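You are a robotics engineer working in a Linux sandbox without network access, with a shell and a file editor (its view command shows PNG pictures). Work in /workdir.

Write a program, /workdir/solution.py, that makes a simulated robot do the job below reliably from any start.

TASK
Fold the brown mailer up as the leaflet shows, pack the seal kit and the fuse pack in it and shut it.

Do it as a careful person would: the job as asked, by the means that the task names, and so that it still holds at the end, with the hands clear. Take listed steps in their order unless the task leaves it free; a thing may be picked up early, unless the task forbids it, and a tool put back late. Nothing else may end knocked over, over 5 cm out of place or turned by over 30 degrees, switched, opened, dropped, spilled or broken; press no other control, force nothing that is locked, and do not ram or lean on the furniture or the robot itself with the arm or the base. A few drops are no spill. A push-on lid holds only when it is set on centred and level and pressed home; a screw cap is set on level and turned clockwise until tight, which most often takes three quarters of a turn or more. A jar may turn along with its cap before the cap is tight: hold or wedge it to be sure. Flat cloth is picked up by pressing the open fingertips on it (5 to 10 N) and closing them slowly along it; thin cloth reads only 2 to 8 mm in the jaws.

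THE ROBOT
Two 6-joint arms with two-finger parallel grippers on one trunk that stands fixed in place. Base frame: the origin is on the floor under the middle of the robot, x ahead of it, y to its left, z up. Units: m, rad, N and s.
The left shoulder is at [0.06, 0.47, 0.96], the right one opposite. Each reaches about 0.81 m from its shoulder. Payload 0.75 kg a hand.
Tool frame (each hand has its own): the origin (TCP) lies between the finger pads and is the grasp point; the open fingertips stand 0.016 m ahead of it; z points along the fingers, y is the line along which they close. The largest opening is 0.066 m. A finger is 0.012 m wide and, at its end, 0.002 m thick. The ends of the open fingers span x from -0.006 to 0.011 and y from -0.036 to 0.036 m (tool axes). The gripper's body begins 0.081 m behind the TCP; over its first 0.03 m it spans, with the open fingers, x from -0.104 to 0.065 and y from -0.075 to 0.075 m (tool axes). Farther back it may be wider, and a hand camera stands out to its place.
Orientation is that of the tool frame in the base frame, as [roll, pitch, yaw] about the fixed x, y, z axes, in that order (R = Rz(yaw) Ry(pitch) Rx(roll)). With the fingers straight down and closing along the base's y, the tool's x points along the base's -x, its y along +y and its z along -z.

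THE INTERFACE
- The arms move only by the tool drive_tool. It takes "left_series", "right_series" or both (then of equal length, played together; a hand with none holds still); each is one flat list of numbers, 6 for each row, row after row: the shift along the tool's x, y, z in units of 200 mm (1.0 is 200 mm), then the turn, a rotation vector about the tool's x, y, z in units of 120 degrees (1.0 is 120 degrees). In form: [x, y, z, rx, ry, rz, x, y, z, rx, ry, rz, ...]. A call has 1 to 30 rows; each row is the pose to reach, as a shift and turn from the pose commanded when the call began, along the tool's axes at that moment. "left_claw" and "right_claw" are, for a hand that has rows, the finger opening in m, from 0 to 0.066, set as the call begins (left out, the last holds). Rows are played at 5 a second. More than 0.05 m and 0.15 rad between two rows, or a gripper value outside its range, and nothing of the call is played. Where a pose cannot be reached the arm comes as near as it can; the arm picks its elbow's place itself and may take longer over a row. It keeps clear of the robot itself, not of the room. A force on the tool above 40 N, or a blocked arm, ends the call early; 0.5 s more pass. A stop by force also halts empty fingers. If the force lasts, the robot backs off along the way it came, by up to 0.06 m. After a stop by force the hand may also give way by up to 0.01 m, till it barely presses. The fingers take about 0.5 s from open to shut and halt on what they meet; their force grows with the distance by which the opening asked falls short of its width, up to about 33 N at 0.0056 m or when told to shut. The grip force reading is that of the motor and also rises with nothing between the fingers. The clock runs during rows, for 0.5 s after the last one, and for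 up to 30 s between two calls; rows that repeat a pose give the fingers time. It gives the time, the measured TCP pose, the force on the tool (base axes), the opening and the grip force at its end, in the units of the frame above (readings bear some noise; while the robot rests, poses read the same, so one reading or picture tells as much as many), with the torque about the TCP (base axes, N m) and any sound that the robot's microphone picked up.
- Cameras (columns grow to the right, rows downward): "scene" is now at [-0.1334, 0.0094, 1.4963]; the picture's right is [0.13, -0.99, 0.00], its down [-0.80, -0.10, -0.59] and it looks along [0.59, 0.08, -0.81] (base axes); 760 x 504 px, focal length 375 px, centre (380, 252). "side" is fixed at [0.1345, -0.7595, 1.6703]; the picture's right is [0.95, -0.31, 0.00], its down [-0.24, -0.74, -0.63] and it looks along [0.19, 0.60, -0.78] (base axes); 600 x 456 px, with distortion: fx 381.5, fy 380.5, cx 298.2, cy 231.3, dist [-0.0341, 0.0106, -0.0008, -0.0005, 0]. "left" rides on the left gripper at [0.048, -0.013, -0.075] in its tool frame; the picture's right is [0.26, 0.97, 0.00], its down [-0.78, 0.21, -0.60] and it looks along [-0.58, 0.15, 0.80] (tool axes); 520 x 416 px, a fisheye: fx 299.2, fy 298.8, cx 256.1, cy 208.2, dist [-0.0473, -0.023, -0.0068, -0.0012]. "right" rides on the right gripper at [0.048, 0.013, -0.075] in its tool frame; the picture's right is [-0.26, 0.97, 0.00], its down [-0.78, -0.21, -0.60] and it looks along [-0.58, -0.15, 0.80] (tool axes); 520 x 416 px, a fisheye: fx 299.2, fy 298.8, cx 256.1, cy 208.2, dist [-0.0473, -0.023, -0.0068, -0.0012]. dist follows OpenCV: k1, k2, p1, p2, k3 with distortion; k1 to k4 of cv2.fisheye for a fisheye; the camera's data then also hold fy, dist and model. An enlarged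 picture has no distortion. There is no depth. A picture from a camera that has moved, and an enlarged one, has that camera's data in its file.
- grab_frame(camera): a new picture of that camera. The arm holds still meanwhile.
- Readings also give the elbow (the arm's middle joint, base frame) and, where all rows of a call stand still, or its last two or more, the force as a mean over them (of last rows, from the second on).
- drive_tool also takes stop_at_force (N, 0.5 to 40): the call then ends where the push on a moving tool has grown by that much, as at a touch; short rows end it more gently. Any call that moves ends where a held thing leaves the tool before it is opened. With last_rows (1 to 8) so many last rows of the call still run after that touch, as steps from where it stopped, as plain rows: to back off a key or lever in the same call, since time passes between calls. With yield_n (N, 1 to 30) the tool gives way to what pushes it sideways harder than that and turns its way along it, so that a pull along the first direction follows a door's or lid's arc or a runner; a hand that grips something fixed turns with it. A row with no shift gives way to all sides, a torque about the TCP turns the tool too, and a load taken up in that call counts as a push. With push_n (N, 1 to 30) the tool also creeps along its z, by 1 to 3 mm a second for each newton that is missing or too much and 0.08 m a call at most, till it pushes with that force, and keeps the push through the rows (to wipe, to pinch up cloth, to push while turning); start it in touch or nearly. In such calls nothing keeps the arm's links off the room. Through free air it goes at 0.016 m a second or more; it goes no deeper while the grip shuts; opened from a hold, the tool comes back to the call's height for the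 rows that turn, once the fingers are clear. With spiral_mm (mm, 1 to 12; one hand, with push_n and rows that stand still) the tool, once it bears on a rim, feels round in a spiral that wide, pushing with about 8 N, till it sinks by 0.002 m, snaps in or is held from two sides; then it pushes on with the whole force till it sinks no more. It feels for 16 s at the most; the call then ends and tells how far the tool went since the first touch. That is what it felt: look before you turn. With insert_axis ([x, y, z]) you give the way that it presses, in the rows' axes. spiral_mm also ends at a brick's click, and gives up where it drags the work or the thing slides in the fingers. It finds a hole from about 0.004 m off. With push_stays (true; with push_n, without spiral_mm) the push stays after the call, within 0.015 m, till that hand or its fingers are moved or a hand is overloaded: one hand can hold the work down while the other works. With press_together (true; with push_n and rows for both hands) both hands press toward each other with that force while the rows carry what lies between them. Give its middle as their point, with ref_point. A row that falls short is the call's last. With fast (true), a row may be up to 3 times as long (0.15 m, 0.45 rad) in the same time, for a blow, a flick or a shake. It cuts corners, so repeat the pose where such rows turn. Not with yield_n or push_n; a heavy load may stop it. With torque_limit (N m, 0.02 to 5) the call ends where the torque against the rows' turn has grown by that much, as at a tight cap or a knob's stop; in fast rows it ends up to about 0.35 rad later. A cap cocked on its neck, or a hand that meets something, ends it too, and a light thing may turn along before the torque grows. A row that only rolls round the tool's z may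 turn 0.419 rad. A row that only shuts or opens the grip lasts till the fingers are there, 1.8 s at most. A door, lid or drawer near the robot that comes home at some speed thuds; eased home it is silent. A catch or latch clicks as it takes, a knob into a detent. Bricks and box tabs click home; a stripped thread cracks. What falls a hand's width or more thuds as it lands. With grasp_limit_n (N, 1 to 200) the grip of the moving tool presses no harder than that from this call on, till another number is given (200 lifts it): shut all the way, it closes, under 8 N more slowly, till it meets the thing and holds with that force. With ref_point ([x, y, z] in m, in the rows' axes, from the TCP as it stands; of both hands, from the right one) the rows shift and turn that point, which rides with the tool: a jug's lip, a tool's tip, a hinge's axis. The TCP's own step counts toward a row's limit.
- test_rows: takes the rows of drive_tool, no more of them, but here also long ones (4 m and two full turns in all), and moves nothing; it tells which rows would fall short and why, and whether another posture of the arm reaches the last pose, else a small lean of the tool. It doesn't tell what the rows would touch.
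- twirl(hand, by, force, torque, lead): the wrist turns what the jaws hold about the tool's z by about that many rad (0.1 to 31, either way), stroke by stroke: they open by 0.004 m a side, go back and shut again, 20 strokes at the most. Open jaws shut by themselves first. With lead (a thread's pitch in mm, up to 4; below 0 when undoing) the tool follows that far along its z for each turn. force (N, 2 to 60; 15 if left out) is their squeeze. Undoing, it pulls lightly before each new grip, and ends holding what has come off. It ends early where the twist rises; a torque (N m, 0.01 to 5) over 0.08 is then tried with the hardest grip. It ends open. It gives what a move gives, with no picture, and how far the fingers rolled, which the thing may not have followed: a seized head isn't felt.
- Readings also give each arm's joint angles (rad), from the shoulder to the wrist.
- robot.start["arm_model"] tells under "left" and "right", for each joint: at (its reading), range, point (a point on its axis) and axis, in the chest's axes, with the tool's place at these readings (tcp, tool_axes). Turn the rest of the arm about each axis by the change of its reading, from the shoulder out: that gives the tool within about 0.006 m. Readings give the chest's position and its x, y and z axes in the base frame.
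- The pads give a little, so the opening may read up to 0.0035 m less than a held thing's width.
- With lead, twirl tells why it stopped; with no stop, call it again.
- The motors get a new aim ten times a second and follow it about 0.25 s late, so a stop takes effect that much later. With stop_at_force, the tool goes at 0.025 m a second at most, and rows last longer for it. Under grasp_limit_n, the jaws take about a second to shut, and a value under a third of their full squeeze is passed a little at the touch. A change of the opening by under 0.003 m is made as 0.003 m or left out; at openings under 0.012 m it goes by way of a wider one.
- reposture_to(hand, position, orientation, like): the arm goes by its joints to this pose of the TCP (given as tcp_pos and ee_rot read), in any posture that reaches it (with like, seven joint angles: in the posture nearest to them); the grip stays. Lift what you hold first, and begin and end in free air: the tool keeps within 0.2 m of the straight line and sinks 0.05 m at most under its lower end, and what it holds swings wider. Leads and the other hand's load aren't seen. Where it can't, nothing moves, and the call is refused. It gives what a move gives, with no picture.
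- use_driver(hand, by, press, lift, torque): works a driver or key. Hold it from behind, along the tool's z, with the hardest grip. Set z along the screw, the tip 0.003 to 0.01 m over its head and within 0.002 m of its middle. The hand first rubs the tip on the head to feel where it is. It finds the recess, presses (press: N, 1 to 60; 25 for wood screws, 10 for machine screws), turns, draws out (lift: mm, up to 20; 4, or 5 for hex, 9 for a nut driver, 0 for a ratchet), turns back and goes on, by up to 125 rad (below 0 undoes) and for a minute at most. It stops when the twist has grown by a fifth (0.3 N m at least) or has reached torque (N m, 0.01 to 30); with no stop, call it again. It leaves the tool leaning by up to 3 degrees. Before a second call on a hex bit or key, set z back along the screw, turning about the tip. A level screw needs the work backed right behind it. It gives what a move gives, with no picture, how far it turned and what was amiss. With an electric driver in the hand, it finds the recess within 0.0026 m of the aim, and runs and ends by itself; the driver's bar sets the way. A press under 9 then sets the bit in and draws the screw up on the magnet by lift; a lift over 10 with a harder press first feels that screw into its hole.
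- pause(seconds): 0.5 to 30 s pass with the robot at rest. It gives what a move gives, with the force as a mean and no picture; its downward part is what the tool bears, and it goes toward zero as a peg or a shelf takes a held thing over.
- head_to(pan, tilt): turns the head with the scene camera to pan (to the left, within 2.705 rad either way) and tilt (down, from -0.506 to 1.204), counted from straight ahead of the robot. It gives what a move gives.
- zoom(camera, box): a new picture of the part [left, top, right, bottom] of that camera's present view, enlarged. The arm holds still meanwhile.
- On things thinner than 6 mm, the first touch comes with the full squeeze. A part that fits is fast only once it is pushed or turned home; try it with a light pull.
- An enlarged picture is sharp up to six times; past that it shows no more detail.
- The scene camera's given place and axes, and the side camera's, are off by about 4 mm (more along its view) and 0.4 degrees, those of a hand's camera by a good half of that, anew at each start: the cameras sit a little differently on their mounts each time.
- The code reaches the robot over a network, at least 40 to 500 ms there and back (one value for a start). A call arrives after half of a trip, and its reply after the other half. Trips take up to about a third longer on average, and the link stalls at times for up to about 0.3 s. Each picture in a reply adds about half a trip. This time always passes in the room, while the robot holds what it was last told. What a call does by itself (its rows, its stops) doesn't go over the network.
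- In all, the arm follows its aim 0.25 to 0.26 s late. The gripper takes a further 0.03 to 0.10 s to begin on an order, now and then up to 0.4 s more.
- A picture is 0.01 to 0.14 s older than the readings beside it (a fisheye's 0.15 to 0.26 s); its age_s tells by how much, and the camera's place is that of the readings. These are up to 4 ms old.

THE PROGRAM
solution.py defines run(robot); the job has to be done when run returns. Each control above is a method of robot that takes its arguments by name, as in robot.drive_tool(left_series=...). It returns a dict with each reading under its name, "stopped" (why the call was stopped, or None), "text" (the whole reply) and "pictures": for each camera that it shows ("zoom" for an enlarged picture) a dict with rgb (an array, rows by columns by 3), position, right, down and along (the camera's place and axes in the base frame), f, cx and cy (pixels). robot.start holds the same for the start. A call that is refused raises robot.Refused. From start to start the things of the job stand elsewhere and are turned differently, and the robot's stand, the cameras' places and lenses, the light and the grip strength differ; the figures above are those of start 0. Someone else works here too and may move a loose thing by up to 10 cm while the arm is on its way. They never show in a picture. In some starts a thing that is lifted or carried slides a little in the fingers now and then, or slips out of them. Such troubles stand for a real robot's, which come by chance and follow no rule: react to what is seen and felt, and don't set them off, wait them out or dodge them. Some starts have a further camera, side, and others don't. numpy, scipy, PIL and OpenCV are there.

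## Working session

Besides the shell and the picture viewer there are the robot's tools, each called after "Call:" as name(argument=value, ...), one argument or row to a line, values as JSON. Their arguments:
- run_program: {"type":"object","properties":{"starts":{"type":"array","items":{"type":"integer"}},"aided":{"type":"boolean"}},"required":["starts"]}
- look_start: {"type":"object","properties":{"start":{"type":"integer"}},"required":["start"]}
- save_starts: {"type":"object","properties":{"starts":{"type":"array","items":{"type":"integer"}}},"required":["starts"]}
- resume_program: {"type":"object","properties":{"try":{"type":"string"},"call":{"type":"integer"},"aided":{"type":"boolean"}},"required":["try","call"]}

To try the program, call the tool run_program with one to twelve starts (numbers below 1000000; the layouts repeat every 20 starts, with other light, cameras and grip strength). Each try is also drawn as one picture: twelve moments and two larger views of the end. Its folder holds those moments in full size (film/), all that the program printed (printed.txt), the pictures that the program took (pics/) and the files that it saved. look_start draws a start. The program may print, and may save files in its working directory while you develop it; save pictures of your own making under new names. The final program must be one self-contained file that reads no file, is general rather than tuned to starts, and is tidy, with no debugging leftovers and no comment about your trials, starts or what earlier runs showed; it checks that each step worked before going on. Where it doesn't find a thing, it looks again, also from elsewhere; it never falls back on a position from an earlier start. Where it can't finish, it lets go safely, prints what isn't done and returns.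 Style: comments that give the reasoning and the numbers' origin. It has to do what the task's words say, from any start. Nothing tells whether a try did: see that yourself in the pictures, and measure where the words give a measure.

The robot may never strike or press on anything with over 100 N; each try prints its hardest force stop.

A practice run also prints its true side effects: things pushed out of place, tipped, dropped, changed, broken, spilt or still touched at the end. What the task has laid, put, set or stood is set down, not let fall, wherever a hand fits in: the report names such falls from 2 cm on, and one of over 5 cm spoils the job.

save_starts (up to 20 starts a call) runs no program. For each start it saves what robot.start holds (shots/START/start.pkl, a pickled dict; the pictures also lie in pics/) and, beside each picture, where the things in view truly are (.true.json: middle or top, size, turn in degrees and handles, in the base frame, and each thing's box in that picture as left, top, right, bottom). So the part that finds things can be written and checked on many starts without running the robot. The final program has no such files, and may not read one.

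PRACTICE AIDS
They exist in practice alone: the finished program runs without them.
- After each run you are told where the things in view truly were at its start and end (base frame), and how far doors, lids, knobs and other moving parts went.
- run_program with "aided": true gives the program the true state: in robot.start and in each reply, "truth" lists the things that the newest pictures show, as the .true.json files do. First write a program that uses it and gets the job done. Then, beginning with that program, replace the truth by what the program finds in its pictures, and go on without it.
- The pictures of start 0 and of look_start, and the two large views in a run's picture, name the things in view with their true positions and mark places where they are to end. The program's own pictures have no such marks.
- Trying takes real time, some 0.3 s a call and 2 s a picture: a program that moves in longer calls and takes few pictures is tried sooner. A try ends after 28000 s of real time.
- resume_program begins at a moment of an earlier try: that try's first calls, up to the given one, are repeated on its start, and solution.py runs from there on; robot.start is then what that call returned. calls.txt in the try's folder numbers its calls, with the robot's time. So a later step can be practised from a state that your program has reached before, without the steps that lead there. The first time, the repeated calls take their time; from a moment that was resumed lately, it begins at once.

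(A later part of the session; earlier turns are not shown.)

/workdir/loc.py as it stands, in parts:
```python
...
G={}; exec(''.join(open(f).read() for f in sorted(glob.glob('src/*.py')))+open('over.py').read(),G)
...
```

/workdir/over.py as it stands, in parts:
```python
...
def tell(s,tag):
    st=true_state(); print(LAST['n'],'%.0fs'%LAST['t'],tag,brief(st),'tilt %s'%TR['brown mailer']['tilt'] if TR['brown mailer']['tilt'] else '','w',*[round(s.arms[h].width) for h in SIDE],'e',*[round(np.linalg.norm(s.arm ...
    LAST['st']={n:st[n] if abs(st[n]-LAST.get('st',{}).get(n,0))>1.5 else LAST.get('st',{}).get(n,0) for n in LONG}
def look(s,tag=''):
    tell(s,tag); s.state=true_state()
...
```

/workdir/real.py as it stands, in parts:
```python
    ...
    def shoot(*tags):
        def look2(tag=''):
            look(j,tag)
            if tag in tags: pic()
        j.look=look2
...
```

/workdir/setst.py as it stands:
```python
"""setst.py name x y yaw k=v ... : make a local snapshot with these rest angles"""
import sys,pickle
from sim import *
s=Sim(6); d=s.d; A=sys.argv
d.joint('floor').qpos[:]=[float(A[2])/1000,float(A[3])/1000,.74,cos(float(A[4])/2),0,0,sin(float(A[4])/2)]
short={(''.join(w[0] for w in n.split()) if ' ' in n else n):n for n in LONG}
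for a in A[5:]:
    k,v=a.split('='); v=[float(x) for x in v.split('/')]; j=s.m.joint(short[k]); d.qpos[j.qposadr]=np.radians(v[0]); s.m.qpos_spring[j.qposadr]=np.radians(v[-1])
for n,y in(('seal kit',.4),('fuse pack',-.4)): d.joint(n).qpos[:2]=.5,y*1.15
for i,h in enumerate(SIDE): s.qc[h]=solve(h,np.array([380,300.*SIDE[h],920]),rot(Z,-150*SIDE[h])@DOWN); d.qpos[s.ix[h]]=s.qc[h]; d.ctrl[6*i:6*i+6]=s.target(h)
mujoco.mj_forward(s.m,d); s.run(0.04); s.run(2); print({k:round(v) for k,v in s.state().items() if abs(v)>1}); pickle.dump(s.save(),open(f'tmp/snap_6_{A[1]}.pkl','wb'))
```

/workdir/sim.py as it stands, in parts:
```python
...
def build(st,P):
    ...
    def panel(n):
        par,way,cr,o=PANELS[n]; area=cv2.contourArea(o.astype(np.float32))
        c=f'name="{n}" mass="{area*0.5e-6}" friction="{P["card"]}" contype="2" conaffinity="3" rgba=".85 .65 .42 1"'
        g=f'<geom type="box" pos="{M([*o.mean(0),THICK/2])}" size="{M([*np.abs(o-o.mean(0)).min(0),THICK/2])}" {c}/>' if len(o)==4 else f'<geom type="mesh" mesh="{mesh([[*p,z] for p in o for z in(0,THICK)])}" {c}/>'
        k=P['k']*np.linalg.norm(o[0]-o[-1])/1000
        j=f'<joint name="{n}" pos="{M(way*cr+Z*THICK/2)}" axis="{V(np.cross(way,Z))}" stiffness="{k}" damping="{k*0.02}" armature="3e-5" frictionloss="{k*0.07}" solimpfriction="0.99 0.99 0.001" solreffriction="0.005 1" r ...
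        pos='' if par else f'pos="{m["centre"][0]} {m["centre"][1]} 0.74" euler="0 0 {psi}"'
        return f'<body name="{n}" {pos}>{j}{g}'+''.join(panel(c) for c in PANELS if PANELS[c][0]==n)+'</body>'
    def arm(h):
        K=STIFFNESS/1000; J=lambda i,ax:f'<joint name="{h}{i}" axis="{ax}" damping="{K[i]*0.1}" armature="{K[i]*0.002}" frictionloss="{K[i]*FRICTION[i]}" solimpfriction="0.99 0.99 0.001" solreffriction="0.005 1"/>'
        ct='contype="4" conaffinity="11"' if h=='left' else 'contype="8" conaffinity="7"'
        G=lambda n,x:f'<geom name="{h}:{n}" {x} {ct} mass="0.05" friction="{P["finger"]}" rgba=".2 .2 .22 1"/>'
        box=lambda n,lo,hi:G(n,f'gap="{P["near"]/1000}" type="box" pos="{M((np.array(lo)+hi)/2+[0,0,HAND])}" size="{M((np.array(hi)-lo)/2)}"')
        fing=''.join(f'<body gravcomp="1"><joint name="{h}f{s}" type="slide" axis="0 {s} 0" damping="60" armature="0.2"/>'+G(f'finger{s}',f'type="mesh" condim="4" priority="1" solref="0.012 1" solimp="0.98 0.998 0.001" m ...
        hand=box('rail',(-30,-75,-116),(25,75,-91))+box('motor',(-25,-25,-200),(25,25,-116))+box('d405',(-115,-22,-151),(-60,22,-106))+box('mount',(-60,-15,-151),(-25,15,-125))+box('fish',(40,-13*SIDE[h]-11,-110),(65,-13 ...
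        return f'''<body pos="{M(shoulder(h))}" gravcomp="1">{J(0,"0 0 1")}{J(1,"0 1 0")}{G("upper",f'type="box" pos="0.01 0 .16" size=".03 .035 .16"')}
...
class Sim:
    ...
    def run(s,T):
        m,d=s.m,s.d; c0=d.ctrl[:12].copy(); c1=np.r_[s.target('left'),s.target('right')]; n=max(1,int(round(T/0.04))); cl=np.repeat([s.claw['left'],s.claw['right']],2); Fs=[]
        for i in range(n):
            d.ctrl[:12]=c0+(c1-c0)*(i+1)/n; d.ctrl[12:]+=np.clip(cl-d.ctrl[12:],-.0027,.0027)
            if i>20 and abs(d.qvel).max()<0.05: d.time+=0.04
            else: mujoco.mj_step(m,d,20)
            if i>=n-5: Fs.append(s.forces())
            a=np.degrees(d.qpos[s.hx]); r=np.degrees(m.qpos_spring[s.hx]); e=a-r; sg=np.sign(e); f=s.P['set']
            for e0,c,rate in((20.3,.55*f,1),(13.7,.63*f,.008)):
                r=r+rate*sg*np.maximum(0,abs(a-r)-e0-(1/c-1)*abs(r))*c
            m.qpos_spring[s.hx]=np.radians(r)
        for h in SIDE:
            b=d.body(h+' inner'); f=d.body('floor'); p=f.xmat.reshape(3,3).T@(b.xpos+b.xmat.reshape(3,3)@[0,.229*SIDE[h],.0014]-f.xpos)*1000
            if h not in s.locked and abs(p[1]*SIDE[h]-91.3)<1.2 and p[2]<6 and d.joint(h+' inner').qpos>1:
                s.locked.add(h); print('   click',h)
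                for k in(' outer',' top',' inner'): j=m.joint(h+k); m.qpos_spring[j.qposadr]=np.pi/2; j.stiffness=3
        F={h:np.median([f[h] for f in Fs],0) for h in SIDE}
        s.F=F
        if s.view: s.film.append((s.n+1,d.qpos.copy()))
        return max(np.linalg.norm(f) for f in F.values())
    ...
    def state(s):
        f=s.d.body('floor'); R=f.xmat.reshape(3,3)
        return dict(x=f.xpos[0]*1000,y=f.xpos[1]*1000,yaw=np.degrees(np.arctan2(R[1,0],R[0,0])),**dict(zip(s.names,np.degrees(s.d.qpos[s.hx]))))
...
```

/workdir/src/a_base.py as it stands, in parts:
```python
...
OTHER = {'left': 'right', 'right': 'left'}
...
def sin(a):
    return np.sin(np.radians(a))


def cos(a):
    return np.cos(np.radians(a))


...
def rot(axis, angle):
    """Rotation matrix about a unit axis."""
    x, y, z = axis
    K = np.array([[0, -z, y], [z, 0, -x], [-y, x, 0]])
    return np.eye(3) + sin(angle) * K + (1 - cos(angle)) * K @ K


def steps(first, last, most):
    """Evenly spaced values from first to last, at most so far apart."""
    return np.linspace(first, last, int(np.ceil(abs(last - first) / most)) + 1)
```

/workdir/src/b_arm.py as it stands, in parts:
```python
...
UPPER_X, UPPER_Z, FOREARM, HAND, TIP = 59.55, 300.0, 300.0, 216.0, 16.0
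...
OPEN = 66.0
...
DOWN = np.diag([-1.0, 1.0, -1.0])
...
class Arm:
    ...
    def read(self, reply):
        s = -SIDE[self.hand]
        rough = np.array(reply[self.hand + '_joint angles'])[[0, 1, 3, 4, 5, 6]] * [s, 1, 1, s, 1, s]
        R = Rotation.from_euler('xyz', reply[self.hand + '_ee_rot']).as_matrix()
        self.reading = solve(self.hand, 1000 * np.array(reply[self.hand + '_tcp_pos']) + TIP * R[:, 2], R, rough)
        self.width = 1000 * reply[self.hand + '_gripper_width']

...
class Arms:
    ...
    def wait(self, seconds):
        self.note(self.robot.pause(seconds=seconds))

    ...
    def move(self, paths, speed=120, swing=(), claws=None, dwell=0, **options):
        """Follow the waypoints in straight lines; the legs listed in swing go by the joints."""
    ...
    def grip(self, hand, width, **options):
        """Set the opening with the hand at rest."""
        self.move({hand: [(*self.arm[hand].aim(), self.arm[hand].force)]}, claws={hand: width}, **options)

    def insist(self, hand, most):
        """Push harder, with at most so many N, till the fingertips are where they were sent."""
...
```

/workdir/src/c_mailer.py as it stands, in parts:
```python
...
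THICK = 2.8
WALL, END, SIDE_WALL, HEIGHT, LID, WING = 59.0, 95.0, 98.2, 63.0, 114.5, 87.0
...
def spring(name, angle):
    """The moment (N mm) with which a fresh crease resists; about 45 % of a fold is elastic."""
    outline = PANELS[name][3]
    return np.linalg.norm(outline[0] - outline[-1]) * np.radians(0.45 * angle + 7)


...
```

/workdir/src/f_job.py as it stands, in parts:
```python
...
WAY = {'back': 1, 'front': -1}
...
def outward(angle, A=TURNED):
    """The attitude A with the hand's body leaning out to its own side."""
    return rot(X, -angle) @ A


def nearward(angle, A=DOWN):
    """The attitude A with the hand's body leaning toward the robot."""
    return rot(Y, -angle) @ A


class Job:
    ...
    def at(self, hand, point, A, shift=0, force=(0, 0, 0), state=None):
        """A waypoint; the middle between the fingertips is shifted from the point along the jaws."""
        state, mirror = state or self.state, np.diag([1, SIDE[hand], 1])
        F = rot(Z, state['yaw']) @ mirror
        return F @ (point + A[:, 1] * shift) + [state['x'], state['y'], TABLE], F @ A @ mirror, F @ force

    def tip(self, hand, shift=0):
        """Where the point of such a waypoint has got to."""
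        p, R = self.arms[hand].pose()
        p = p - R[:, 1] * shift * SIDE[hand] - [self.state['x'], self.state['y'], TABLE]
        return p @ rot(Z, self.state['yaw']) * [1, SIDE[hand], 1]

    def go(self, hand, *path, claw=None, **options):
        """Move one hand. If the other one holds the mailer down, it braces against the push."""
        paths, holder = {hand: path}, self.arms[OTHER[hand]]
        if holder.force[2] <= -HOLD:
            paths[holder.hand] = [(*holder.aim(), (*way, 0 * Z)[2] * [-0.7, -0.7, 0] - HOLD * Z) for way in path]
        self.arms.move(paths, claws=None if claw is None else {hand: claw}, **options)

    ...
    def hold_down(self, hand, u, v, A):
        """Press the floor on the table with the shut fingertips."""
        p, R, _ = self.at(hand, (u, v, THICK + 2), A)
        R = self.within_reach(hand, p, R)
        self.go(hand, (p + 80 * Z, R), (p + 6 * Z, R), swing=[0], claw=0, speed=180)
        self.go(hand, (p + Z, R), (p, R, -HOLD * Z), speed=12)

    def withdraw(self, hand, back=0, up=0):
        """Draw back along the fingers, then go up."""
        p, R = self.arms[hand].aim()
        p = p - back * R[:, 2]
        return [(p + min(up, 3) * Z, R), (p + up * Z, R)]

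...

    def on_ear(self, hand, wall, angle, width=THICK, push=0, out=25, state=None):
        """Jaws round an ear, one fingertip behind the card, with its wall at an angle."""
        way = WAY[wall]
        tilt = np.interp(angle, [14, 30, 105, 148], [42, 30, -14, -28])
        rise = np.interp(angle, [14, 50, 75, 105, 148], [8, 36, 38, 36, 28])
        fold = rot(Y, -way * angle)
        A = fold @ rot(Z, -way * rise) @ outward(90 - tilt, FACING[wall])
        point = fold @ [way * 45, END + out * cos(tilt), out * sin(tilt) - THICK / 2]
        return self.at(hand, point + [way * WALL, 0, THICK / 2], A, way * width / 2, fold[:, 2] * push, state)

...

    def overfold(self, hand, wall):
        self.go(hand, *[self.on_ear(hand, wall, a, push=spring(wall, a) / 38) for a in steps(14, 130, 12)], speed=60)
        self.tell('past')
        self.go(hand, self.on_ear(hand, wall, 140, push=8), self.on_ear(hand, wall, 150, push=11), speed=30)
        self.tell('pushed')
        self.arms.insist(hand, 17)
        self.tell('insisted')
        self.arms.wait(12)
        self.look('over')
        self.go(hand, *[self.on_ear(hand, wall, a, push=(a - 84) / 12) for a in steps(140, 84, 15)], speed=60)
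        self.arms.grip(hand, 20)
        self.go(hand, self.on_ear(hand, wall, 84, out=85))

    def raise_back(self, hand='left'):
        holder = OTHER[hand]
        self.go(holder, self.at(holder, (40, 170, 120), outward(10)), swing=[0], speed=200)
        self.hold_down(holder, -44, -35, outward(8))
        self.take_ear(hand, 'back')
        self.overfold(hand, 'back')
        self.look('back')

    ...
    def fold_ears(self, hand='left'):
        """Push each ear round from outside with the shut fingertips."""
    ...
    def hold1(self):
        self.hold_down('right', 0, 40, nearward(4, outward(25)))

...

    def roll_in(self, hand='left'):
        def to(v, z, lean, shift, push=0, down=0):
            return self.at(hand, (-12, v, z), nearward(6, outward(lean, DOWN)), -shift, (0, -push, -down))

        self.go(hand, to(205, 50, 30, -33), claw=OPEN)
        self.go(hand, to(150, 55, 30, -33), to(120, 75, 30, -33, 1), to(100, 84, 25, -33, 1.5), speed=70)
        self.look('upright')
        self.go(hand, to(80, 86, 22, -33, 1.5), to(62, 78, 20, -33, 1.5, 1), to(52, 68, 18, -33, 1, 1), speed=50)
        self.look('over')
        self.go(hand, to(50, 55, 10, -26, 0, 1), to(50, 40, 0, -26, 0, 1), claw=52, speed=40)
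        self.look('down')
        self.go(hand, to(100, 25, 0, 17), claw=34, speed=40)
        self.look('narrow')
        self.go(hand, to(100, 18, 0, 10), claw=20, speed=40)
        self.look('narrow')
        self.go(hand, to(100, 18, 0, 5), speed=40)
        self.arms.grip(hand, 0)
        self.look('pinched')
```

```bash
cd /workdir && python - <<'E'
s=open('sim.py').read()
s=s.replace('frictionloss="{k*0.07}"','frictionloss="{k*0.105}"').replace('range="-90 175"/>','range="-90 {110 if n[-3:] in ("top","ner") else 175}" solreflimit="0.005 1" solimplimit="0.99 0.998 0.001"/>').replace('(13.7,.63*f,.008)','(13.7,.6*f,.008)')
open('sim.py','w').write(s)
s=open('src/f_job.py').read()
s=s.replace('''    def roll_in(self''','''    def seat_ears(self, hand='left'):
        """Pinch each ear from above and pull it down and in, which stands its wall upright."""
        for wall, way in WAY.items():
            A = nearward(10 + 8 * way, outward(5, DOWN))

            def to(angle, fold, up=0, pull=0):
                point = [way * WALL, END, up] + rot(Y, way * (90 - angle)) @ [-way * 40 * sin(fold), 40 * cos(fold), 42]
                return self.at(hand, point, A, force=(-way * pull, 0, -pull))

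            now = self.state[wall], self.state['%s %s ear' % (hand, wall)]
            self.go(hand, self.at(hand, (0, 190, 150), A), to(*now, 80), to(*now), claw=30, swing=[0])
            self.arms.grip(hand, 0)
            self.go(hand, to(91, 90, 0, 2), speed=30, dwell=3)
            self.tell('pulled')
            self.arms.grip(hand, 30)
            self.go(hand, to(91, 90, 80))
            self.look('seated')
        self.go(hand, self.at(hand, (0, 190, 150), A), self.at(hand, (0, 250, 120), outward(25, DOWN)))

    def roll_in(self''')
open('src/f_job.py','w').write(s)
E
python setst.py f 403 1 0 front=82/76 back=82/76 lid=-22/-18 rfe=-7 rbe=-13; python loc.py 6 f hold1 fold_ears lift_side seat_ears roll_in
```

```text
{'x': 403, 'front': 81, 'back': 77, 'lid': -22, 'right front ear': -7, 'right back ear': -13}
0 2s begin 403 1 0.0 | front=81 back=77 lid=-22 rfe=-7 rbe=-13  w 66 66 e 0 0
5 19s ear 403 1 0.0 | front=76 back=71 lbe=129  w 0 0 e 6 2
6 20s left 403 1 0.0 | lbe=68  w 0 0 e 0 2
8 28s ear 403 1 0.0 | lfe=132  w 0 0 e 2 2
9 29s left 403 1 0.0 | lfe=69 lbe=66  w 0 0 e 0 2
13 41s   z0 0.4 dz 52.9 short -0.4 403 1 0.0 | lfe=67 lt=18 li=37  w 66 0 e 7 4
14 43s pried 403 1 0.0 | lbe=64 lt=4 li=13  w 66 0 e 0 4
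16 48s under 403 1 0.0 | lo=8  w 40 0 e 1 4
17 53s up 403 1 0.0 | front=71 lfe=88 lbe=88 lo=85  w 40 0 e 8 4
18 56s free 403 1 0.0 | lfe=69 lbe=68 lo=41  w 40 0 e 0 4
21 63s pulled 402 2 0.9 | front=74 back=83 lbe=89 lo=39  w 2 0 e 5 4
23 66s seated 402 2 0.9 | back=75 lbe=68 lt=2 li=11  w 30 0 e 3 4
26 73s pulled 402 2 0.9 | front=90 lfe=90 lo=35  w 2 0 e 2 4
28 76s seated 402 2 0.9 | front=79 lfe=71 lbe=66  w 30 0 e 3 4
31 83s upright 402 2 0.9 | front=72 back=71 lfe=88 lbe=87 lo=84 lt=13 li=19  w 66 0 e 0 4
32 85s over 402 2 0.9 | lo=87 lt=49 li=46  w 66 0 e 1 4
33 87s down 402 2 0.9 | li=76  w 52 0 e 2 4
34 88s narrow 402 2 0.9 | back=72 lt=46 li=99  w 35 0 e 8 4
35 90s narrow 402 2 0.9 | front=74 lbe=89 lo=89 lt=48 li=110  w 22 0 e 13 4
37 92s pinched 402 2 0.9 | back=75 lt=60  w 15 0 e 12 4
real 10s
```

```bash
cd /workdir && python - <<'E'
s=open('src/f_job.py').read()
s=s.replace("[14, 30, 105, 148], [42, 30, -14, -28])","[14, 30, 105, 148, 175], [42, 30, -14, -28, -44])").replace("[14, 50, 75, 105, 148], [8, 36, 38, 36, 28])","[14, 50, 75, 105, 148, 175], [8, 36, 38, 36, 28, 22])")
a=s.index("    def overfold"); b=s.index("    def raise_back")
s=s[:a]+'''    def overfold(self, hand, wall, first=14):
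        helper, way = OTHER[hand], WAY[wall]

        def on_face(angle, up=0, push=0):
            point = [way * WALL, 50, THICK / 2 + up] + rot(Y, -way * angle) @ [way * 54, 0, -THICK]
            return self.at(helper, point, outward(18, ASKEW), force=-push * Z)

        self.go(hand, *[self.on_ear(hand, wall, a, push=spring(wall, a) / 38) for a in steps(first, 130, 12)], speed=60)
        self.go(hand, self.on_ear(hand, wall, 140, push=12), speed=30)
        self.tell('pushed')
        self.go(helper, *self.withdraw(helper, up=60), on_face(135, 25), on_face(135, 5))
        self.tell('alone')
        angle = 145
        for push in (10, 14, 17, 17, 17, 17):
            self.arms.move({hand: [self.on_ear(hand, wall, angle, push=14)], helper: [on_face(angle, 0, push - 0.01)]}, speed=25, dwell=2)
            angle = 180 - np.degrees(np.arcsin((self.tip(helper)[2] - 1.5 * THICK) / 54))
            self.tell('pressed %d %.0f' % (push, angle))
        self.arms.wait(15)
        self.look('over')
        self.go(helper, on_face(angle, 3), on_face(135, 10), self.at(helper, (0, 150, 140), outward(18, ASKEW)))
        self.go(hand, *[self.on_ear(hand, wall, a, push=(a - 84) / 12) for a in steps(140, 95, 15)], speed=60)
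        self.arms.grip(hand, 30)
        self.go(hand, self.on_ear(hand, wall, 95, out=85))

    def again(self, hand='left', wall='front'):
        self.hold_down(OTHER[hand], 27, -25, nearward(8, outward(18, ASKEW)))
        self.go(hand, self.at(hand, (0, 230, 100), outward(10, rot(Z, -60) @ DOWN)), self.on_ear(hand, wall, 84, out=85), swing=[0, 1], claw=40, speed=200)
        self.go(hand, self.on_ear(hand, wall, 84))
        self.arms.grip(hand, 0)
        self.overfold(hand, wall, 90)
        self.look('front')

'''+s[b:]
s=s.replace("WAY = {","ASKEW = rot(Z, -150) @ DOWN\nWAY = {")
open('src/f_job.py','w').write(s)
E
python loc.py 6 f again -v 200,25,420
```

```text
0 2s begin 403 1 0.0 | front=81 back=77 lid=-22 rfe=-7 rbe=-13  w 66 66 e 0 0
   touch 6 front/R:rail=6mm
7 19s pushed 400 5 -9.1 | front=130 back=73 lid=-20 lfe=-28 rfe=-5  w 2 0 e 9 3
8 23s alone 488 52 26.0 | front=115 back=75 lfe=-9 lo=2 ro=-2 tilt 2 w 0 0 e 28 0
   touch 9 leaflet/R inner=2.8N
9 24s pressed 10 163 492 65 30.0 | front=117 lid=-18 ro=1 tilt 3 w 0 0 e 29 18
   touch 10 leaflet/R inner=3.2N
10 26s pressed 14 183 488 68 31.3 | front=125 lfe=-19 tilt 3 w 0 0 e 21 23
   STOP 11 row 4 {'left': array([-3.,  1.,  8.]), 'right': array([-11., -14.,  30.])}
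   touch 11 leaflet/R inner=4.9N L:rail/L back ear=1N
STOP 11 force
eback (most recent call last):
  File "/workdir/loc.py", line 16, in <module>
    f,*args=a.split(':'); getattr(j,f)(*args)
                          ~~~~~~~~~~~~^^^^^^^
  File "<string>", line 465, in again
  File "<string>", line 450, in overfold
  File "<string>", line 211, in move
Failed: force

real 3s
```

```bash
cd /workdir && python - <<'E'
s=open('src/f_job.py').read()
s=s.replace("push=0, out=25, state=None):\n        \"\"\"Jaws","push=0, out=25, state=None, down=0):\n        \"\"\"Jaws").replace("fold[:, 2] * push, state)","fold[:, 2] * push - down * Z, state)")
s=s.replace("self.go(hand, self.on_ear(hand, wall, 140, push=12), speed=30)","self.go(hand, self.on_ear(hand, wall, 134, down=14), speed=30)")
s=s.replace("self.on_ear(hand, wall, angle, push=14)","self.on_ear(hand, wall, angle, down=14)")
s=s.replace("self.on_ear(hand, wall, a, push=(a - 84) / 12) for a in steps(140, 95, 15)","self.on_ear(hand, wall, a, down=6) for a in steps(140, 95, 15)")
open('src/f_job.py','w').write(s)
E
python loc.py 6 f again -v 200,25,420
cat > tmp/x.py <<'E'
shoot('over','front')
j.again()
j.hold1()
A=nearward(30,DOWN)
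j.go('left',j.at('left',(0,290,130),DOWN),swing=[0],speed=200)
j.fold_ears()
E
python real.py tmp/x.py
```

```text
0 2s begin 403 1 0.0 | front=81 back=77 lid=-22 rfe=-7 rbe=-13  w 66 66 e 0 0
   touch 6 front/R:rail=6mm
7 19s pushed 401 5 -9.1 | front=123 back=73 lid=-20 lfe=-28 rfe=-5  w 2 0 e 7 2
8 23s alone 442 23 12.1 | front=114 back=76 lfe=-15 lo=2 ro=-2 tilt 2 w 0 0 e 15 0
9 24s pressed 10 163 473 58 32.3 | front=118 back=74 lfe=-3 tilt 3 w 0 0 e 21 18
   touch 10 leaflet/R inner=5.9N L:rail/L back ear=5mm
10 26s pressed 14 183 481 65 31.9 | front=125 lfe=-16 tilt 2 w 2 0 e 24 23
   STOP 11 row 4 {'left': array([-9.,  8., 15.]), 'right': array([-11., -14.,  30.])}
   touch 11 leaflet/R inner=6.3N L:rail/L back ear=2mm
STOP 11 force
eback (most recent call last):
  File "/workdir/loc.py", line 16, in <module>
    f,*args=a.split(':'); getattr(j,f)(*args)
                          ~~~~~~~~~~~~^^^^^^^
  File "<string>", line 465, in again
  File "<string>", line 450, in overfold
  File "<string>", line 211, in move
Failed: force

real 4s
```

Call:
resume_program(
  try="033_start6",
  call=64,
  aided=true,
)

```text
start 6: the program crashed; ended at 190 s after 17 calls; force stops 0; side effects: spares mailer front is still touched; spares mailer left front ear is still touched; picture: runs/035_start6/film.png
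truly, at the start (base frame, m): brown mailer middle [0.343, -0.005, 0.741], turned -83.0 degrees; seal kit middle [0.539, 0.279, 0.749], turned 55.0 degrees; brown mailer inside top [0.347, -0.004, 0.743], turned -83.0 degrees; fuse pack middle [0.5, -0.23, 0.749], turned -88.0 degrees; brown mailer left outer wall middle [0.327, 0.124, 0.741], turned to -0.0 degrees (shut 90.0, open 0.0); brown mailer left wall top middle [0.323, 0.159, 0.741], turned to 0.0 degrees (shut 90.0, open 0.0); brown mailer left inner wall middle [0.318, 0.193, 0.741], turned to 0.0 degrees (shut 90.0, open 0.0); brown mailer left back ear middle [0.416, 0.126, 0.741], turned to 0.0 degrees (shut 90.0, open 0.0); brown mailer left front ear middle [0.239, 0.104, 0.741], turned to -0.0 degrees (shut 90.0, open 0.0); brown mailer back wall middle [0.433, 0.006, 0.741], turned to -0.0 degrees (shut 90.0, open 0.0); brown mailer front wall middle [0.253, -0.016, 0.741], turned to 0.0 degrees (shut 90.0, open 0.0); brown mailer left lid wing middle [0.508, 0.127, 0.741], turned to 0.0 degrees (shut 90.0, open 0.0); brown mailer lid middle [0.521, 0.017, 0.741], turned to -0.0 degrees (shut 90.0, open 0.0); brown mailer right outer wall middle [0.359, -0.134, 0.741], turned to -0.0 degrees (shut 90.0, open 0.0); brown mailer right back ear middle [0.446, -0.114, 0.741], turned to 0.0 degrees (shut 90.0, open 0.0); brown mailer right front ear middle [0.269, -0.136, 0.741], turned to -0.0 degrees (shut 90.0, open 0.0)
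truly, at the end (base frame, m): brown mailer middle [0.404, 0.001, 0.742], turned -89.0 degrees; seal kit middle [0.539, 0.279, 0.749], turned 55.0 degrees; brown mailer inside top [0.408, 0.001, 0.743], turned -89.0 degrees; fuse pack middle [0.5, -0.23, 0.749], turned -88.0 degrees; brown mailer left front ear middle [0.344, 0.121, 0.772], turned to -7.9 degrees (shut 90.0, open 0.0); brown mailer front wall middle [0.35, 0.0, 0.772], turned to 99.8 degrees (shut 90.0, open 0.0); brown mailer left outer wall middle [0.402, 0.131, 0.742], turned to 0.7 degrees (shut 90.0, open 0.0); brown mailer right front ear middle [0.349, -0.121, 0.772], turned to -6.8 degrees (shut 90.0, open 0.0); brown mailer left wall top middle [0.401, 0.166, 0.742], turned to 0.0 degrees (shut 90.0, open 0.0); brown mailer left inner wall middle [0.4, 0.2, 0.743], turned to -0.0 degrees (shut 90.0, open 0.0); brown mailer right outer wall middle [0.406, -0.129, 0.742], turned to 0.0 degrees (shut 90.0, open 0.0); brown mailer left back ear middle [0.465, 0.124, 0.771], turned to -0.0 degrees (shut 90.0, open 0.0); brown mailer back wall middle [0.467, 0.002, 0.773], turned to 81.9 degrees (shut 90.0, open 0.0); brown mailer right wall top middle [0.407, -0.164, 0.742], turned to -0.0 degrees (shut 90.0, open 0.0); brown mailer right back ear middle [0.475, -0.118, 0.771], turned to -13.2 degrees (shut 90.0, open 0.0); brown mailer lid middle [0.501, 0.003, 0.854], turned to -21.9 degrees (shut 90.0, open 0.0)
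truly, parts that move: brown mailer left outer wall turns from 90 (shut) to 0 (open) degrees: -0 at the start, -0 to 0.7 on the way, 0.7 at the end; brown mailer left wall top turns from 90 (shut) to 0 (open) degrees: 0 at the start, 0 to 0 on the way, 0 at the end; brown mailer left inner wall turns from 90 (shut) to 0 (open) degrees: 0 at the start, 0 to 0 on the way, -0 at the end; brown mailer left back ear turns from 90 (shut) to 0 (open) degrees: 0 at the start, 0 to 0 on the way, -0 at the end; brown mailer left front ear turns from 90 (shut) to 0 (open) degrees: -0 at the start, -13.2 to -0 on the way, -7.9 at the end; brown mailer back wall turns from 90 (shut) to 0 (open) degrees: -0 at the start, -0 to 82.1 on the way, 81.9 at the end; brown mailer front wall turns from 90 (shut) to 0 (open) degrees: 0 at the start, 0 to 141.2 on the way, 99.8 at the end; brown mailer left lid wing turns from 90 (shut) to 0 (open) degrees: 0 at the start, -1.1 to 0 on the way, -1.1 at the end
0 155s begin 403 1 0.0 | front=82 back=82 lid=-22 rfe=-7 rbe=-13  w 20 0 e 0 0
12 181s pushed 403 0 0.3 | front=127 lfe=-12  w 3 0 e 1 4
13 184s alone 404 1 1.2 |   w 3 0 e 2 8
14 185s pressed 10 136 404 1 1.2 | front=141 rfe=-10  w 5 0 e 4 12
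15 187s pressed 14 123 404 1 1.2 | front=131 rfe=-7  w 4 0 e 3 11
16 188s pressed 17 105 404 1 1.2 | front=120  w 3 0 e 2 11
solution.py:451: RuntimeWarning: invalid value encountered in arcsin
  angle = 180 - np.degrees(np.arcsin((self.tip(helper)[2] - 1.5 * THICK) / 54))
17 190s pressed 17 nan 404 1 1.2 | front=100 lfe=-8  w 2 0 e 2 9
  r = _umath_linalg.det(a, signature=signature)
Traceback (most recent call last):
  File "solution.py", line 627, in run
    j.again()
    ~~~~~~~^^
  File "solution.py", line 465, in again
    self.overfold(hand, wall, 90)
    ~~~~~~~~~~~~~^^^^^^^^^^^^^^^^
  File "solution.py", line 450, in overfold
    self.arms.move({hand: [self.on_ear(hand, wall, angle, down=14)], helper: [on_face(angle, 0, push - 0.01)]}, speed=25, dwell=2)
    ~~~~~~~~~~~~~~^^^^^^^^^^^^^^^^^^^^^^^^^^^^^^^^^^^^^^^^^^^^^^^^^^^^^^^^^^^^^^^^^^^^^^^^^^^^^^^^^^^^^^^^^^^^^^^^^^^^^^^^^^^^^^^^
  File "solution.py", line 193, in move
    rows = self.plan(paths, speed, swing)
  File "solution.py", line 173, in plan
    turn, dq = Rotation.from_matrix(R0.T @ R).as_rotvec(), solve(hand, p, R) - offset - q0
               ~~~~~~~~~~~~~~~~~~~~^^^^^^^^^^
  File "scipy/spatial/transform/_rotation.pyx", line 1159, in scipy.spatial.transform._rotation.Rotation.from_matrix
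numpy.linalg.LinAlgError: SVD did not converge
```

```bash
cd /workdir && python - <<'E'
s=open('src/f_job.py').read()
a=s.index("        def on_face"); b=s.index("        self.arms.wait(15)")
s=s[:a]+'''        def on_face(angle, up=0, push=0):
            point = [way * WALL, 50, THICK / 2 + up] + rot(Y, -way * angle) @ [way * 52, 0, -5]
            return self.at(helper, point, outward(18, ASKEW), force=-push * Z)

        def reached(hand, shift=0):
            u, _, w = self.tip(hand, shift)
            return np.degrees(np.arctan2(w - THICK / 2, way * u - WALL))

        self.go(hand, *[self.on_ear(hand, wall, a, push=spring(wall, a) / 38) for a in steps(first, 130, 12)], speed=60)
        self.go(hand, self.on_ear(hand, wall, 136, down=14), speed=30)
        self.tell('pushed %.0f' % reached(hand, way * THICK / 2))
        self.go(helper, *self.withdraw(helper, up=60), on_face(128, 20), on_face(128, 3))
        self.tell('alone')
        angle = 138
        for push in (10, 14, 17, 17, 17, 17):
            self.arms.move({hand: [self.on_ear(hand, wall, angle + 4, down=14)], helper: [on_face(angle + 2, 0, push - 0.01)]}, speed=25, dwell=2)
            angle = reached(helper) + 5
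            self.tell('pressed %d %.0f %s' % (push, angle, self.tip(helper).round()))
'''+s[b:]
open('src/f_job.py','w').write(s)
s=open('sim.py').read()
s=s.replace("""for y in ys])}"')+'</body>'""","""for y in ys])}"')+''.join(G(f'finger{s}{x}{d}',f'type="sphere" size="0.001" pos="{M([x*5,s*0.9,HAND-d])}" priority="1"').replace('mass="0.05"','mass="0"') for x in(1,-1) for d in(1,4))+'</body>'""").replace("((0,6,(0,2)),(4,7,(0,3.5))","((0.1,6,(0.6,2)),(4,7,(0.6,3.5))")
open('sim.py','w').write(s)
E
python loc.py 6 f again -v 200,25,420
```

```text
0 2s begin 403 1 0.0 | front=81 back=77 lid=-22 rfe=-7 rbe=-13  w 66 66 e 0 0
7 19s pushed 128 405 -2 -5.6 | front=126 back=73 lid=-20 lfe=-20  w 3 0 e 7 12
8 23s alone 409 0 -3.5 | lfe=-18 tilt 1 w 3 0 e 8 0
9 24s pressed 10 145 [-29.  55.  27.] 417 4 0.9 | front=133 back=76 lfe=-15  w 3 0 e 8 14
10 26s pressed 14 151 [-27.  55.  23.] 417 4 0.9 | front=140 lfe=-17 rfe=-12  w 3 0 e 7 14
11 28s pressed 17 155 [-25.  54.  21.] 417 4 1.2 | front=144 lfe=-20 rfe=-38  w 3 0 e 7 14
12 29s pressed 17 157 [-25.  54.  20.] 417 4 1.2 | front=147 lfe=-22 rfe=-50  w 3 0 e 6 14
13 30s pressed 17 158 [-25.  53.  19.] 417 4 1.2 | rfe=-55  w 3 0 e 5 14
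14 32s pressed 17 159 [-25.  53.  18.] 417 4 1.2 | front=149 lfe=-24 rfe=-57  w 3 0 e 5 14
15 47s over 417 4 1.2 | back=74  w 3 0 e 5 14
19 56s front 419 12 2.0 | front=85 lfe=-6 rfe=-30  w 30 0 e 0 0
real 3sTraceback (most recent call last):
  File "/workdir/loc.py", line 21, in <module>
    v=[float(x) for x in view.split(',')]; s.sheet('tmp/a.png',v[0],v[1],(0,v[7] if len(v)>7 else 0,v[6] if len(v)>6 else 70),v[2],int(v[5]) if len(v)>5 else 12,calls=v[3:5] or None)
                                           ~~~~~~~^^^^^^^^^^^^^^^^^^^^^^^^^^^^^^^^^^^^^^^^^^^^^^^^^^^^^^^^^^^^^^^^^^^^^^^^^^^^^^^^^^^^^^^^^^^^^^^^^^^^^^^^^^^^^^^^^^^^^^^^^^^^^^^^^^^^
  File "/workdir/sim.py", line 182, in sheet
    im=s.render(c,W,H,True); cv2.putText(im,str(F[i][0]),(3,14),0,.5,(255,255,0)); ims.append(im)
  File "/workdir/sim.py", line 157, in render
    for Q,n in s.polys(g):
               ~~~~~~~^^^
  File "/workdir/sim.py", line 147, in polys
    for e in ConvexHull(P).equations:
             ~~~~~~~~~~^^^
  File "scipy/spatial/_qhull.pyx", line 2492, in scipy.spatial._qhull.ConvexHull.__init__
  File "scipy/spatial/_qhull.pyx", line 356, in scipy.spatial._qhull._Qhull.__init__
scipy.spatial._qhull.QhullError: QH6154 Qhull precision error: Initial simplex is flat (facet 1 is coplanar with the interior point)

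While executing:  | qhull i Qt
Options selected for Qhull 2020.2.r 2020/08/31:
  run-id 749345483  incidence  Qtriangulate  _pre-merge  _zero-centrum
  _max-width 0.002  Error-roundoff 8.9e-19  _one-merge 6.3e-18
  _near-inside 3.1e-17  Visible-distance 1.8e-18  U-max-coplanar 1.8e-18
  Width-outside 3.6e-18  _wide-facet 1.1e-17  _maxoutside 7.2e-18

precision problems (corrected unless 'Q0' or an error)
      3 degenerate hyperplanes recomputed with gaussian elimination
      3 nearly singular or axis-parallel hyperplanes
      3 zero divisors during back substitute
      3 zero divisors during gaussian elimination

The input to qhull appears to be less than 3 dimensional, or a
computation has overflowed.

Qhull could not construct a clearly convex simplex from points:
- p2(v4): 0.001    -0     0
- p1(v3): 0.001     0    -0
- p0(v2): 0.001     0     0
- p4(v1): -0.001     0     0

The center point is coplanar with a facet, or a vertex is coplanar
with a neighboring facet.  The maximum round off error for
computing distances is 8.9e-19.  The center point, facets and distances
to the center point are as follows:

center point   0.0005        0        0

facet p1 p0 p4 distance=    0
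facet p2 p0 p4 distance=    0
facet p2 p1 p4 distance=    0
facet p2 p1 p0 distance= -0.00029

These points either have a maximum or minimum x-coordinate, or
they maximize the determinant for k coordinates.  Trial points
are first selected from points that maximize a coordinate.

The min and max coordinates for each dimension are:
  0:    -0.001     0.001  difference= 0.002
  1:         0         0  difference=    0
  2:         0         0  difference=    0

If the input should be full dimensional, you have several options that
may determine an initial simplex:
  - use 'QJ'  to joggle the input and make it full dimensional
  - use 'QbB' to scale the points to the unit cube
  - use 'QR0' to randomly rotate the input for different maximum points
  - use 'Qs'  to search all points for the initial simplex
  - use 'En'  to specify a maximum roundoff error less than 8.9e-19.
  - trace execution with 'T3' to see the determinant for each point.

If the input is lower dimensional:
  - use 'QJ' to joggle the input and make it full dimensional
  - use 'Qbk:0Bk:0' to delete coordinate k from the input.  You should
    pick the coordinate with the least range.  The hull will have the
    correct topology.
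  - determine the flat containing the points, rotate the points
    into a coordinate plane, and delete the other coordinates.
  - add one or more points to make the input full dimensional.
```

```bash
cd /workdir && sed -n 150,160p sim.py; python real.py tmp/x.py
```

```text
            s.faces[g]=F
        return s.faces[g]
    def render(s,c,W,H,lines=False):
        im=np.full((H,W,3),170,np.uint8); zb=np.zeros((H,W),np.float32); C=np.array([c['right'],c['down'],c['along']]); L=unit([-.3,.25,1])
        for g in range(s.m.ngeom):
            if lines and s.gn[g].split(':')[-1] in('upper','leaflet','fore'): continue
            R=s.d.geom_xmat[g].reshape(3,3); t=C@(s.d.geom_xpos[g]-c['position'])
            for Q,n in s.polys(g):
                P=Q@(C@R).T+t; nc=C@R@n; k=nc@P[0]
                if k>=-1e-6: continue
                if P[:,2].min()<0.05:
```

Call:
resume_program(
  try="033_start6",
  call=64,
  aided=true,
)

```text
start 6: the program ran to its end; ended at 242 s after 36 calls; force stops 0; side effects: spares mailer is still touched; picture: runs/036_start6/film.png
truly, at the start (base frame, m): brown mailer middle [0.343, -0.005, 0.741], turned -83.0 degrees; seal kit middle [0.539, 0.279, 0.749], turned 55.0 degrees; brown mailer inside top [0.347, -0.004, 0.743], turned -83.0 degrees; fuse pack middle [0.5, -0.23, 0.749], turned -88.0 degrees; brown mailer left outer wall middle [0.327, 0.124, 0.741], turned to -0.0 degrees (shut 90.0, open 0.0); brown mailer left wall top middle [0.323, 0.159, 0.741], turned to 0.0 degrees (shut 90.0, open 0.0); brown mailer left inner wall middle [0.318, 0.193, 0.741], turned to 0.0 degrees (shut 90.0, open 0.0); brown mailer left back ear middle [0.416, 0.126, 0.741], turned to 0.0 degrees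 (shut 90.0, open 0.0); brown mailer left front ear middle [0.239, 0.104, 0.741], turned to -0.0 degrees (shut 90.0, open 0.0); brown mailer back wall middle [0.433, 0.006, 0.741], turned to -0.0 degrees (shut 90.0, open 0.0); brown mailer front wall middle [0.253, -0.016, 0.741], turned to 0.0 degrees (shut 90.0, open 0.0); brown mailer left lid wing middle [0.508, 0.127, 0.741], turned to 0.0 degrees (shut 90.0, open 0.0); brown mailer lid middle [0.521, 0.017, 0.741], turned to -0.0 degrees (shut 90.0, open 0.0); brown mailer right outer wall middle [0.359, -0.134, 0.741], turned to -0.0 degrees (shut 90.0, open 0.0); brown mailer right back ear middle [0.446, -0.114, 0.741], turned to 0.0 degrees (shut 90.0, open 0.0); brown mailer right front ear middle [0.269, -0.136, 0.741], turned to -0.0 degrees (shut 90.0, open 0.0)
truly, at the end (base frame, m): brown mailer middle [0.409, 0.004, 0.741], turned -86.0 degrees; seal kit middle [0.539, 0.279, 0.749], turned 55.0 degrees; brown mailer inside top [0.413, 0.005, 0.743], turned -86.0 degrees; fuse pack middle [0.503, -0.23, 0.749], turned -90.0 degrees; brown mailer left wall top middle [0.398, 0.169, 0.742], turned to 0.0 degrees (shut 90.0, open 0.0); brown mailer left outer wall middle [0.401, 0.134, 0.742], turned to 0.6 degrees (shut 90.0, open 0.0); brown mailer left inner wall middle [0.396, 0.203, 0.743], turned to -0.0 degrees (shut 90.0, open 0.0); brown mailer left front ear middle [0.359, 0.103, 0.778], turned to 74.5 degrees (shut 90.0, open 0.0); brown mailer left back ear middle [0.449, 0.113, 0.778], turned to 65.3 degrees (shut 90.0, open 0.0); brown mailer front wall middle [0.341, 0.0, 0.771], turned to 72.3 degrees (shut 90.0, open 0.0); brown mailer right outer wall middle [0.418, -0.125, 0.742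], turned to 0.4 degrees (shut 90.0, open 0.0); brown mailer back wall middle [0.479, 0.009, 0.771], turned to 70.7 degrees (shut 90.0, open 0.0); brown mailer right front ear middle [0.345, -0.121, 0.769], turned to -9.7 degrees (shut 90.0, open 0.0); brown mailer right back ear middle [0.492, -0.111, 0.768], turned to -13.1 degrees (shut 90.0, open 0.0); brown mailer right wall top middle [0.42, -0.16, 0.742], turned to -0.0 degrees (shut 90.0, open 0.0); brown mailer left lid wing middle [0.52, 0.122, 0.844], turned to -1.1 degrees (shut 90.0, open 0.0)
truly, parts that move: brown mailer left outer wall turns from 90 (shut) to 0 (open) degrees: -0 at the start, -0 to 0.7 on the way, 0.6 at the end; brown mailer left wall top turns from 90 (shut) to 0 (open) degrees: 0 at the start, 0 to 0 on the way, 0 at the end; brown mailer left inner wall turns from 90 (shut) to 0 (open) degrees: 0 at the start, 0 to 0 on the way, -0 at the end; brown mailer left back ear turns from 90 (shut) to 0 (open) degrees: 0 at the start, 0 to 124.6 on the way, 65.3 at the end; brown mailer left front ear turns from 90 (shut) to 0 (open) degrees: -0 at the start, -18.2 to 140.5 on the way, 74.5 at the end; brown mailer back wall turns from 90 (shut) to 0 (open) degrees: -0 at the start, -0 to 82.1 on the way, 70.7 at the end; brown mailer front wall turns from 90 (shut) to 0 (open) degrees: 0 at the start, 0 to 145.8 on the way, 72.3 at the end; brown mailer left lid wing turns from 90 (shut) to 0 (open) degrees: 0 at the start, -1.1 to 0 on the way, -1.1 at the end
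0 155s begin 403 1 0.0 | front=82 back=82 lid=-22 rfe=-7 rbe=-13  w 20 0 e 0 0
12 181s pushed 122 403 0 0.3 | front=129 lfe=-13  w 3 0 e 1 4
13 184s alone 403 0 0.5 |   w 4 0 e 2 4
14 186s pressed 10 142 [-30.  55.  29.] 408 4 3.8 | front=138 lfe=-10  w 5 0 e 5 13
15 187s pressed 14 146 [-28.  54.  27.] 408 4 3.8 | front=142 rfe=-11  w 5 0 e 5 13
16 188s pressed 17 148 [-27.  55.  26.] 408 4 3.8 | front=144 lfe=-14 rfe=-16  w 5 0 e 3 13
17 189s pressed 17 149 [-27.  55.  25.] 408 4 3.8 | rfe=-19  w 4 0 e 3 13
18 190s pressed 17 150 [-26.  55.  25.] 409 4 3.8 | lfe=-17  w 4 0 e 3 13
19 192s pressed 17 150 [-26.  55.  25.] 409 4 3.8 | front=146 rfe=-21  w 4 0 e 3 13
20 207s over 409 4 3.8 |   w 4 0 e 2 13
25 216s front 409 4 3.8 | front=87 lfe=-4 rfe=-10  w 30 0 e 2 1
32 232s ear 409 4 3.8 | back=71 lbe=125  w 0 0 e 3 3
33 233s left 409 4 3.8 | lbe=65  w 0 0 e 1 3
35 240s ear 409 4 3.8 | front=72 lfe=140  w 0 0 e 4 3
36 242s left 409 4 3.8 | lfe=74  w 0 0 e 0 3
```

```bash
cd /workdir
python - <<'E'
s=open('sim.py').read()
s=s.replace("            if lines and s.gn[g]","            if s.m.geom_type[g]==2: continue\n            if lines and s.gn[g]")
open('sim.py','w').write(s)
s=open('src/f_job.py').read()
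a=s.index("    def overfold"); b=s.index("    def raise_back")
s=s[:a]+'''    def overfold(self, hand, wall):
        self.go(hand, *[self.on_ear(hand, wall, a, push=spring(wall, a) / 38) for a in steps(14, 130, 12)], speed=60)
        self.tell('past')
        self.go(hand, self.on_ear(hand, wall, 140, push=8), self.on_ear(hand, wall, 152, push=11), speed=30)
        self.tell('pushed')
        self.arms.insist(hand, 17)
        self.tell('insisted')
        self.arms.wait(12)
        self.look('over')
        self.go(hand, *[self.on_ear(hand, wall, a, push=(a - 84) / 12) for a in steps(140, 84, 15)], speed=60)
        self.arms.grip(hand, 20)
        self.go(hand, self.on_ear(hand, wall, 84, out=85))

'''+s[b:]
a=s.index("    def seat_ears")
s=s[:a]+'''    def over_side(self, hand, v, z, lean, shift, push=0, down=0):
        return self.at(hand, (-12, v, z), nearward(6, outward(lean, DOWN)), -shift, (0, -push, -down))

    def sweep(self, hand='left'):
        def to(*a):
            return self.over_side(hand, *a)

        self.go(hand, to(205, 50, 30, -33), claw=OPEN)
        self.go(hand, to(150, 55, 30, -33), to(120, 75, 30, -33, 1), to(100, 84, 25, -33, 1.5), speed=70)
        self.look('upright')
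        self.go(hand, to(80, 86, 22, -33, 1.5), to(62, 78, 20, -33, 1.5, 1), to(52, 68, 18, -33, 1, 1), speed=50)
        self.look('over')
        self.go(hand, to(56, 64, 18, -25, 0, 1), claw=50, speed=40)
        self.look('held')

    def square(self, hand='right'):
        for wall in ('front', 'back'):
            way, ear = WAY[wall], self.state['%s %s ear' % (hand, wall)]

            def to(angle, back=0, pull=0, down=0):
                tilt = rot(Y, way * (90 - angle)) @ rot(Z, way * ear)
                A = tilt @ outward(45, rot(Z, -90) @ DOWN)
                return self.at(hand, [way * WALL, END, THICK / 2] + tilt @ [0, 22, 42] - back * A[:, 2], A, force=(-way * pull, 0, -down))

            now = self.state[wall]
            self.go(hand, *self.withdraw(hand, up=60 if wall == 'front' else 0), to(now, 65), to(now), swing=[2], claw=40, speed=150)
            self.arms.grip(hand, 0)
            self.go(hand, to(now, 0, 0, 12), to(89, 0, 4, 12), speed=25, dwell=2)
            self.look('pulled')
            if wall == 'front':
                self.go(hand, to(88, 0, 1))
                self.arms.grip(hand, 30)
                self.go(hand, to(88, 65))
                self.look('let')

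    def roll_in(self, hand='left'):
        def to(*a):
            return self.over_side(hand, *a)

        self.go(hand, to(52, 55, 10, -25, 0, 1), to(52, 40, 0, -25, 0, 2), speed=40)
        self.look('down')
        self.go(hand, to(100, 25, 0, 17), claw=34, speed=40)
        self.look('narrow')
        self.go(hand, to(100, 18, 0, 10), claw=20, speed=40)
        self.look('narrow')
        self.go(hand, to(100, 18, 0, 5), speed=40)
        self.arms.grip(hand, 0)
        self.look('pinched')
'''
s=s.replace("self.hold_down('right', 0, 40, nearward(4, outward(25)))","self.hold_down('right', 0, 40, nearward(4, outward(25, ASKEW)))")
open('src/f_job.py','w').write(s)
E
python loc.py 6 f hold1 fold_ears lift_side sweep square roll_in -v 200,25,480,19,40,12 | tail -22
```

```text
5 19s ear 403 1 0.0 | front=76 back=71 lbe=129  w 0 0 e 6 1
6 20s left 403 1 0.0 | lbe=68  w 0 0 e 0 1
   touch 8 R:rail/R front ear=3mm
8 28s ear 403 1 0.0 | lfe=131  w 0 0 e 2 1
9 29s left 403 1 0.0 | lfe=69 lbe=66  w 0 0 e 0 1
13 41s   z0 0.3 dz 52.7 short -0.5 403 1 0.0 | lfe=67 lt=18 li=37  w 66 0 e 7 2
14 43s pried 403 1 0.0 | lbe=64 lt=4 li=13  w 66 0 e 0 2
16 48s under 403 1 0.0 | lo=8  w 40 0 e 1 2
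17 53s up 403 1 0.0 | front=70 lfe=88 lbe=88 lo=85  w 40 0 e 8 2
18 56s free 403 1 0.0 | lfe=69 lbe=67 lo=42 lt=6 li=14  w 40 0 e 0 2
20 60s upright 403 1 0.0 | lfe=87 lbe=87 lo=84 lt=13 li=19  w 66 0 e 0 2
21 62s over 403 1 0.0 | lo=87 lt=49 li=46  w 66 0 e 1 2
22 63s held 403 1 0.0 | lo=83 lt=54 li=50  w 50 0 e 1 2
,f)(*args)
                          ~~~~~~~~~~~~^^^^^^^
  File "<string>", line 536, in square
  File "<string>", line 339, in go
  File "<string>", line 193, in move
  File "<string>", line 187, in plan
Failed: a pose is out of the right arm's reach(2, array([0.71, 0.23, 2.52, 2.44, 0.54, 3.05]))

real 6s
```

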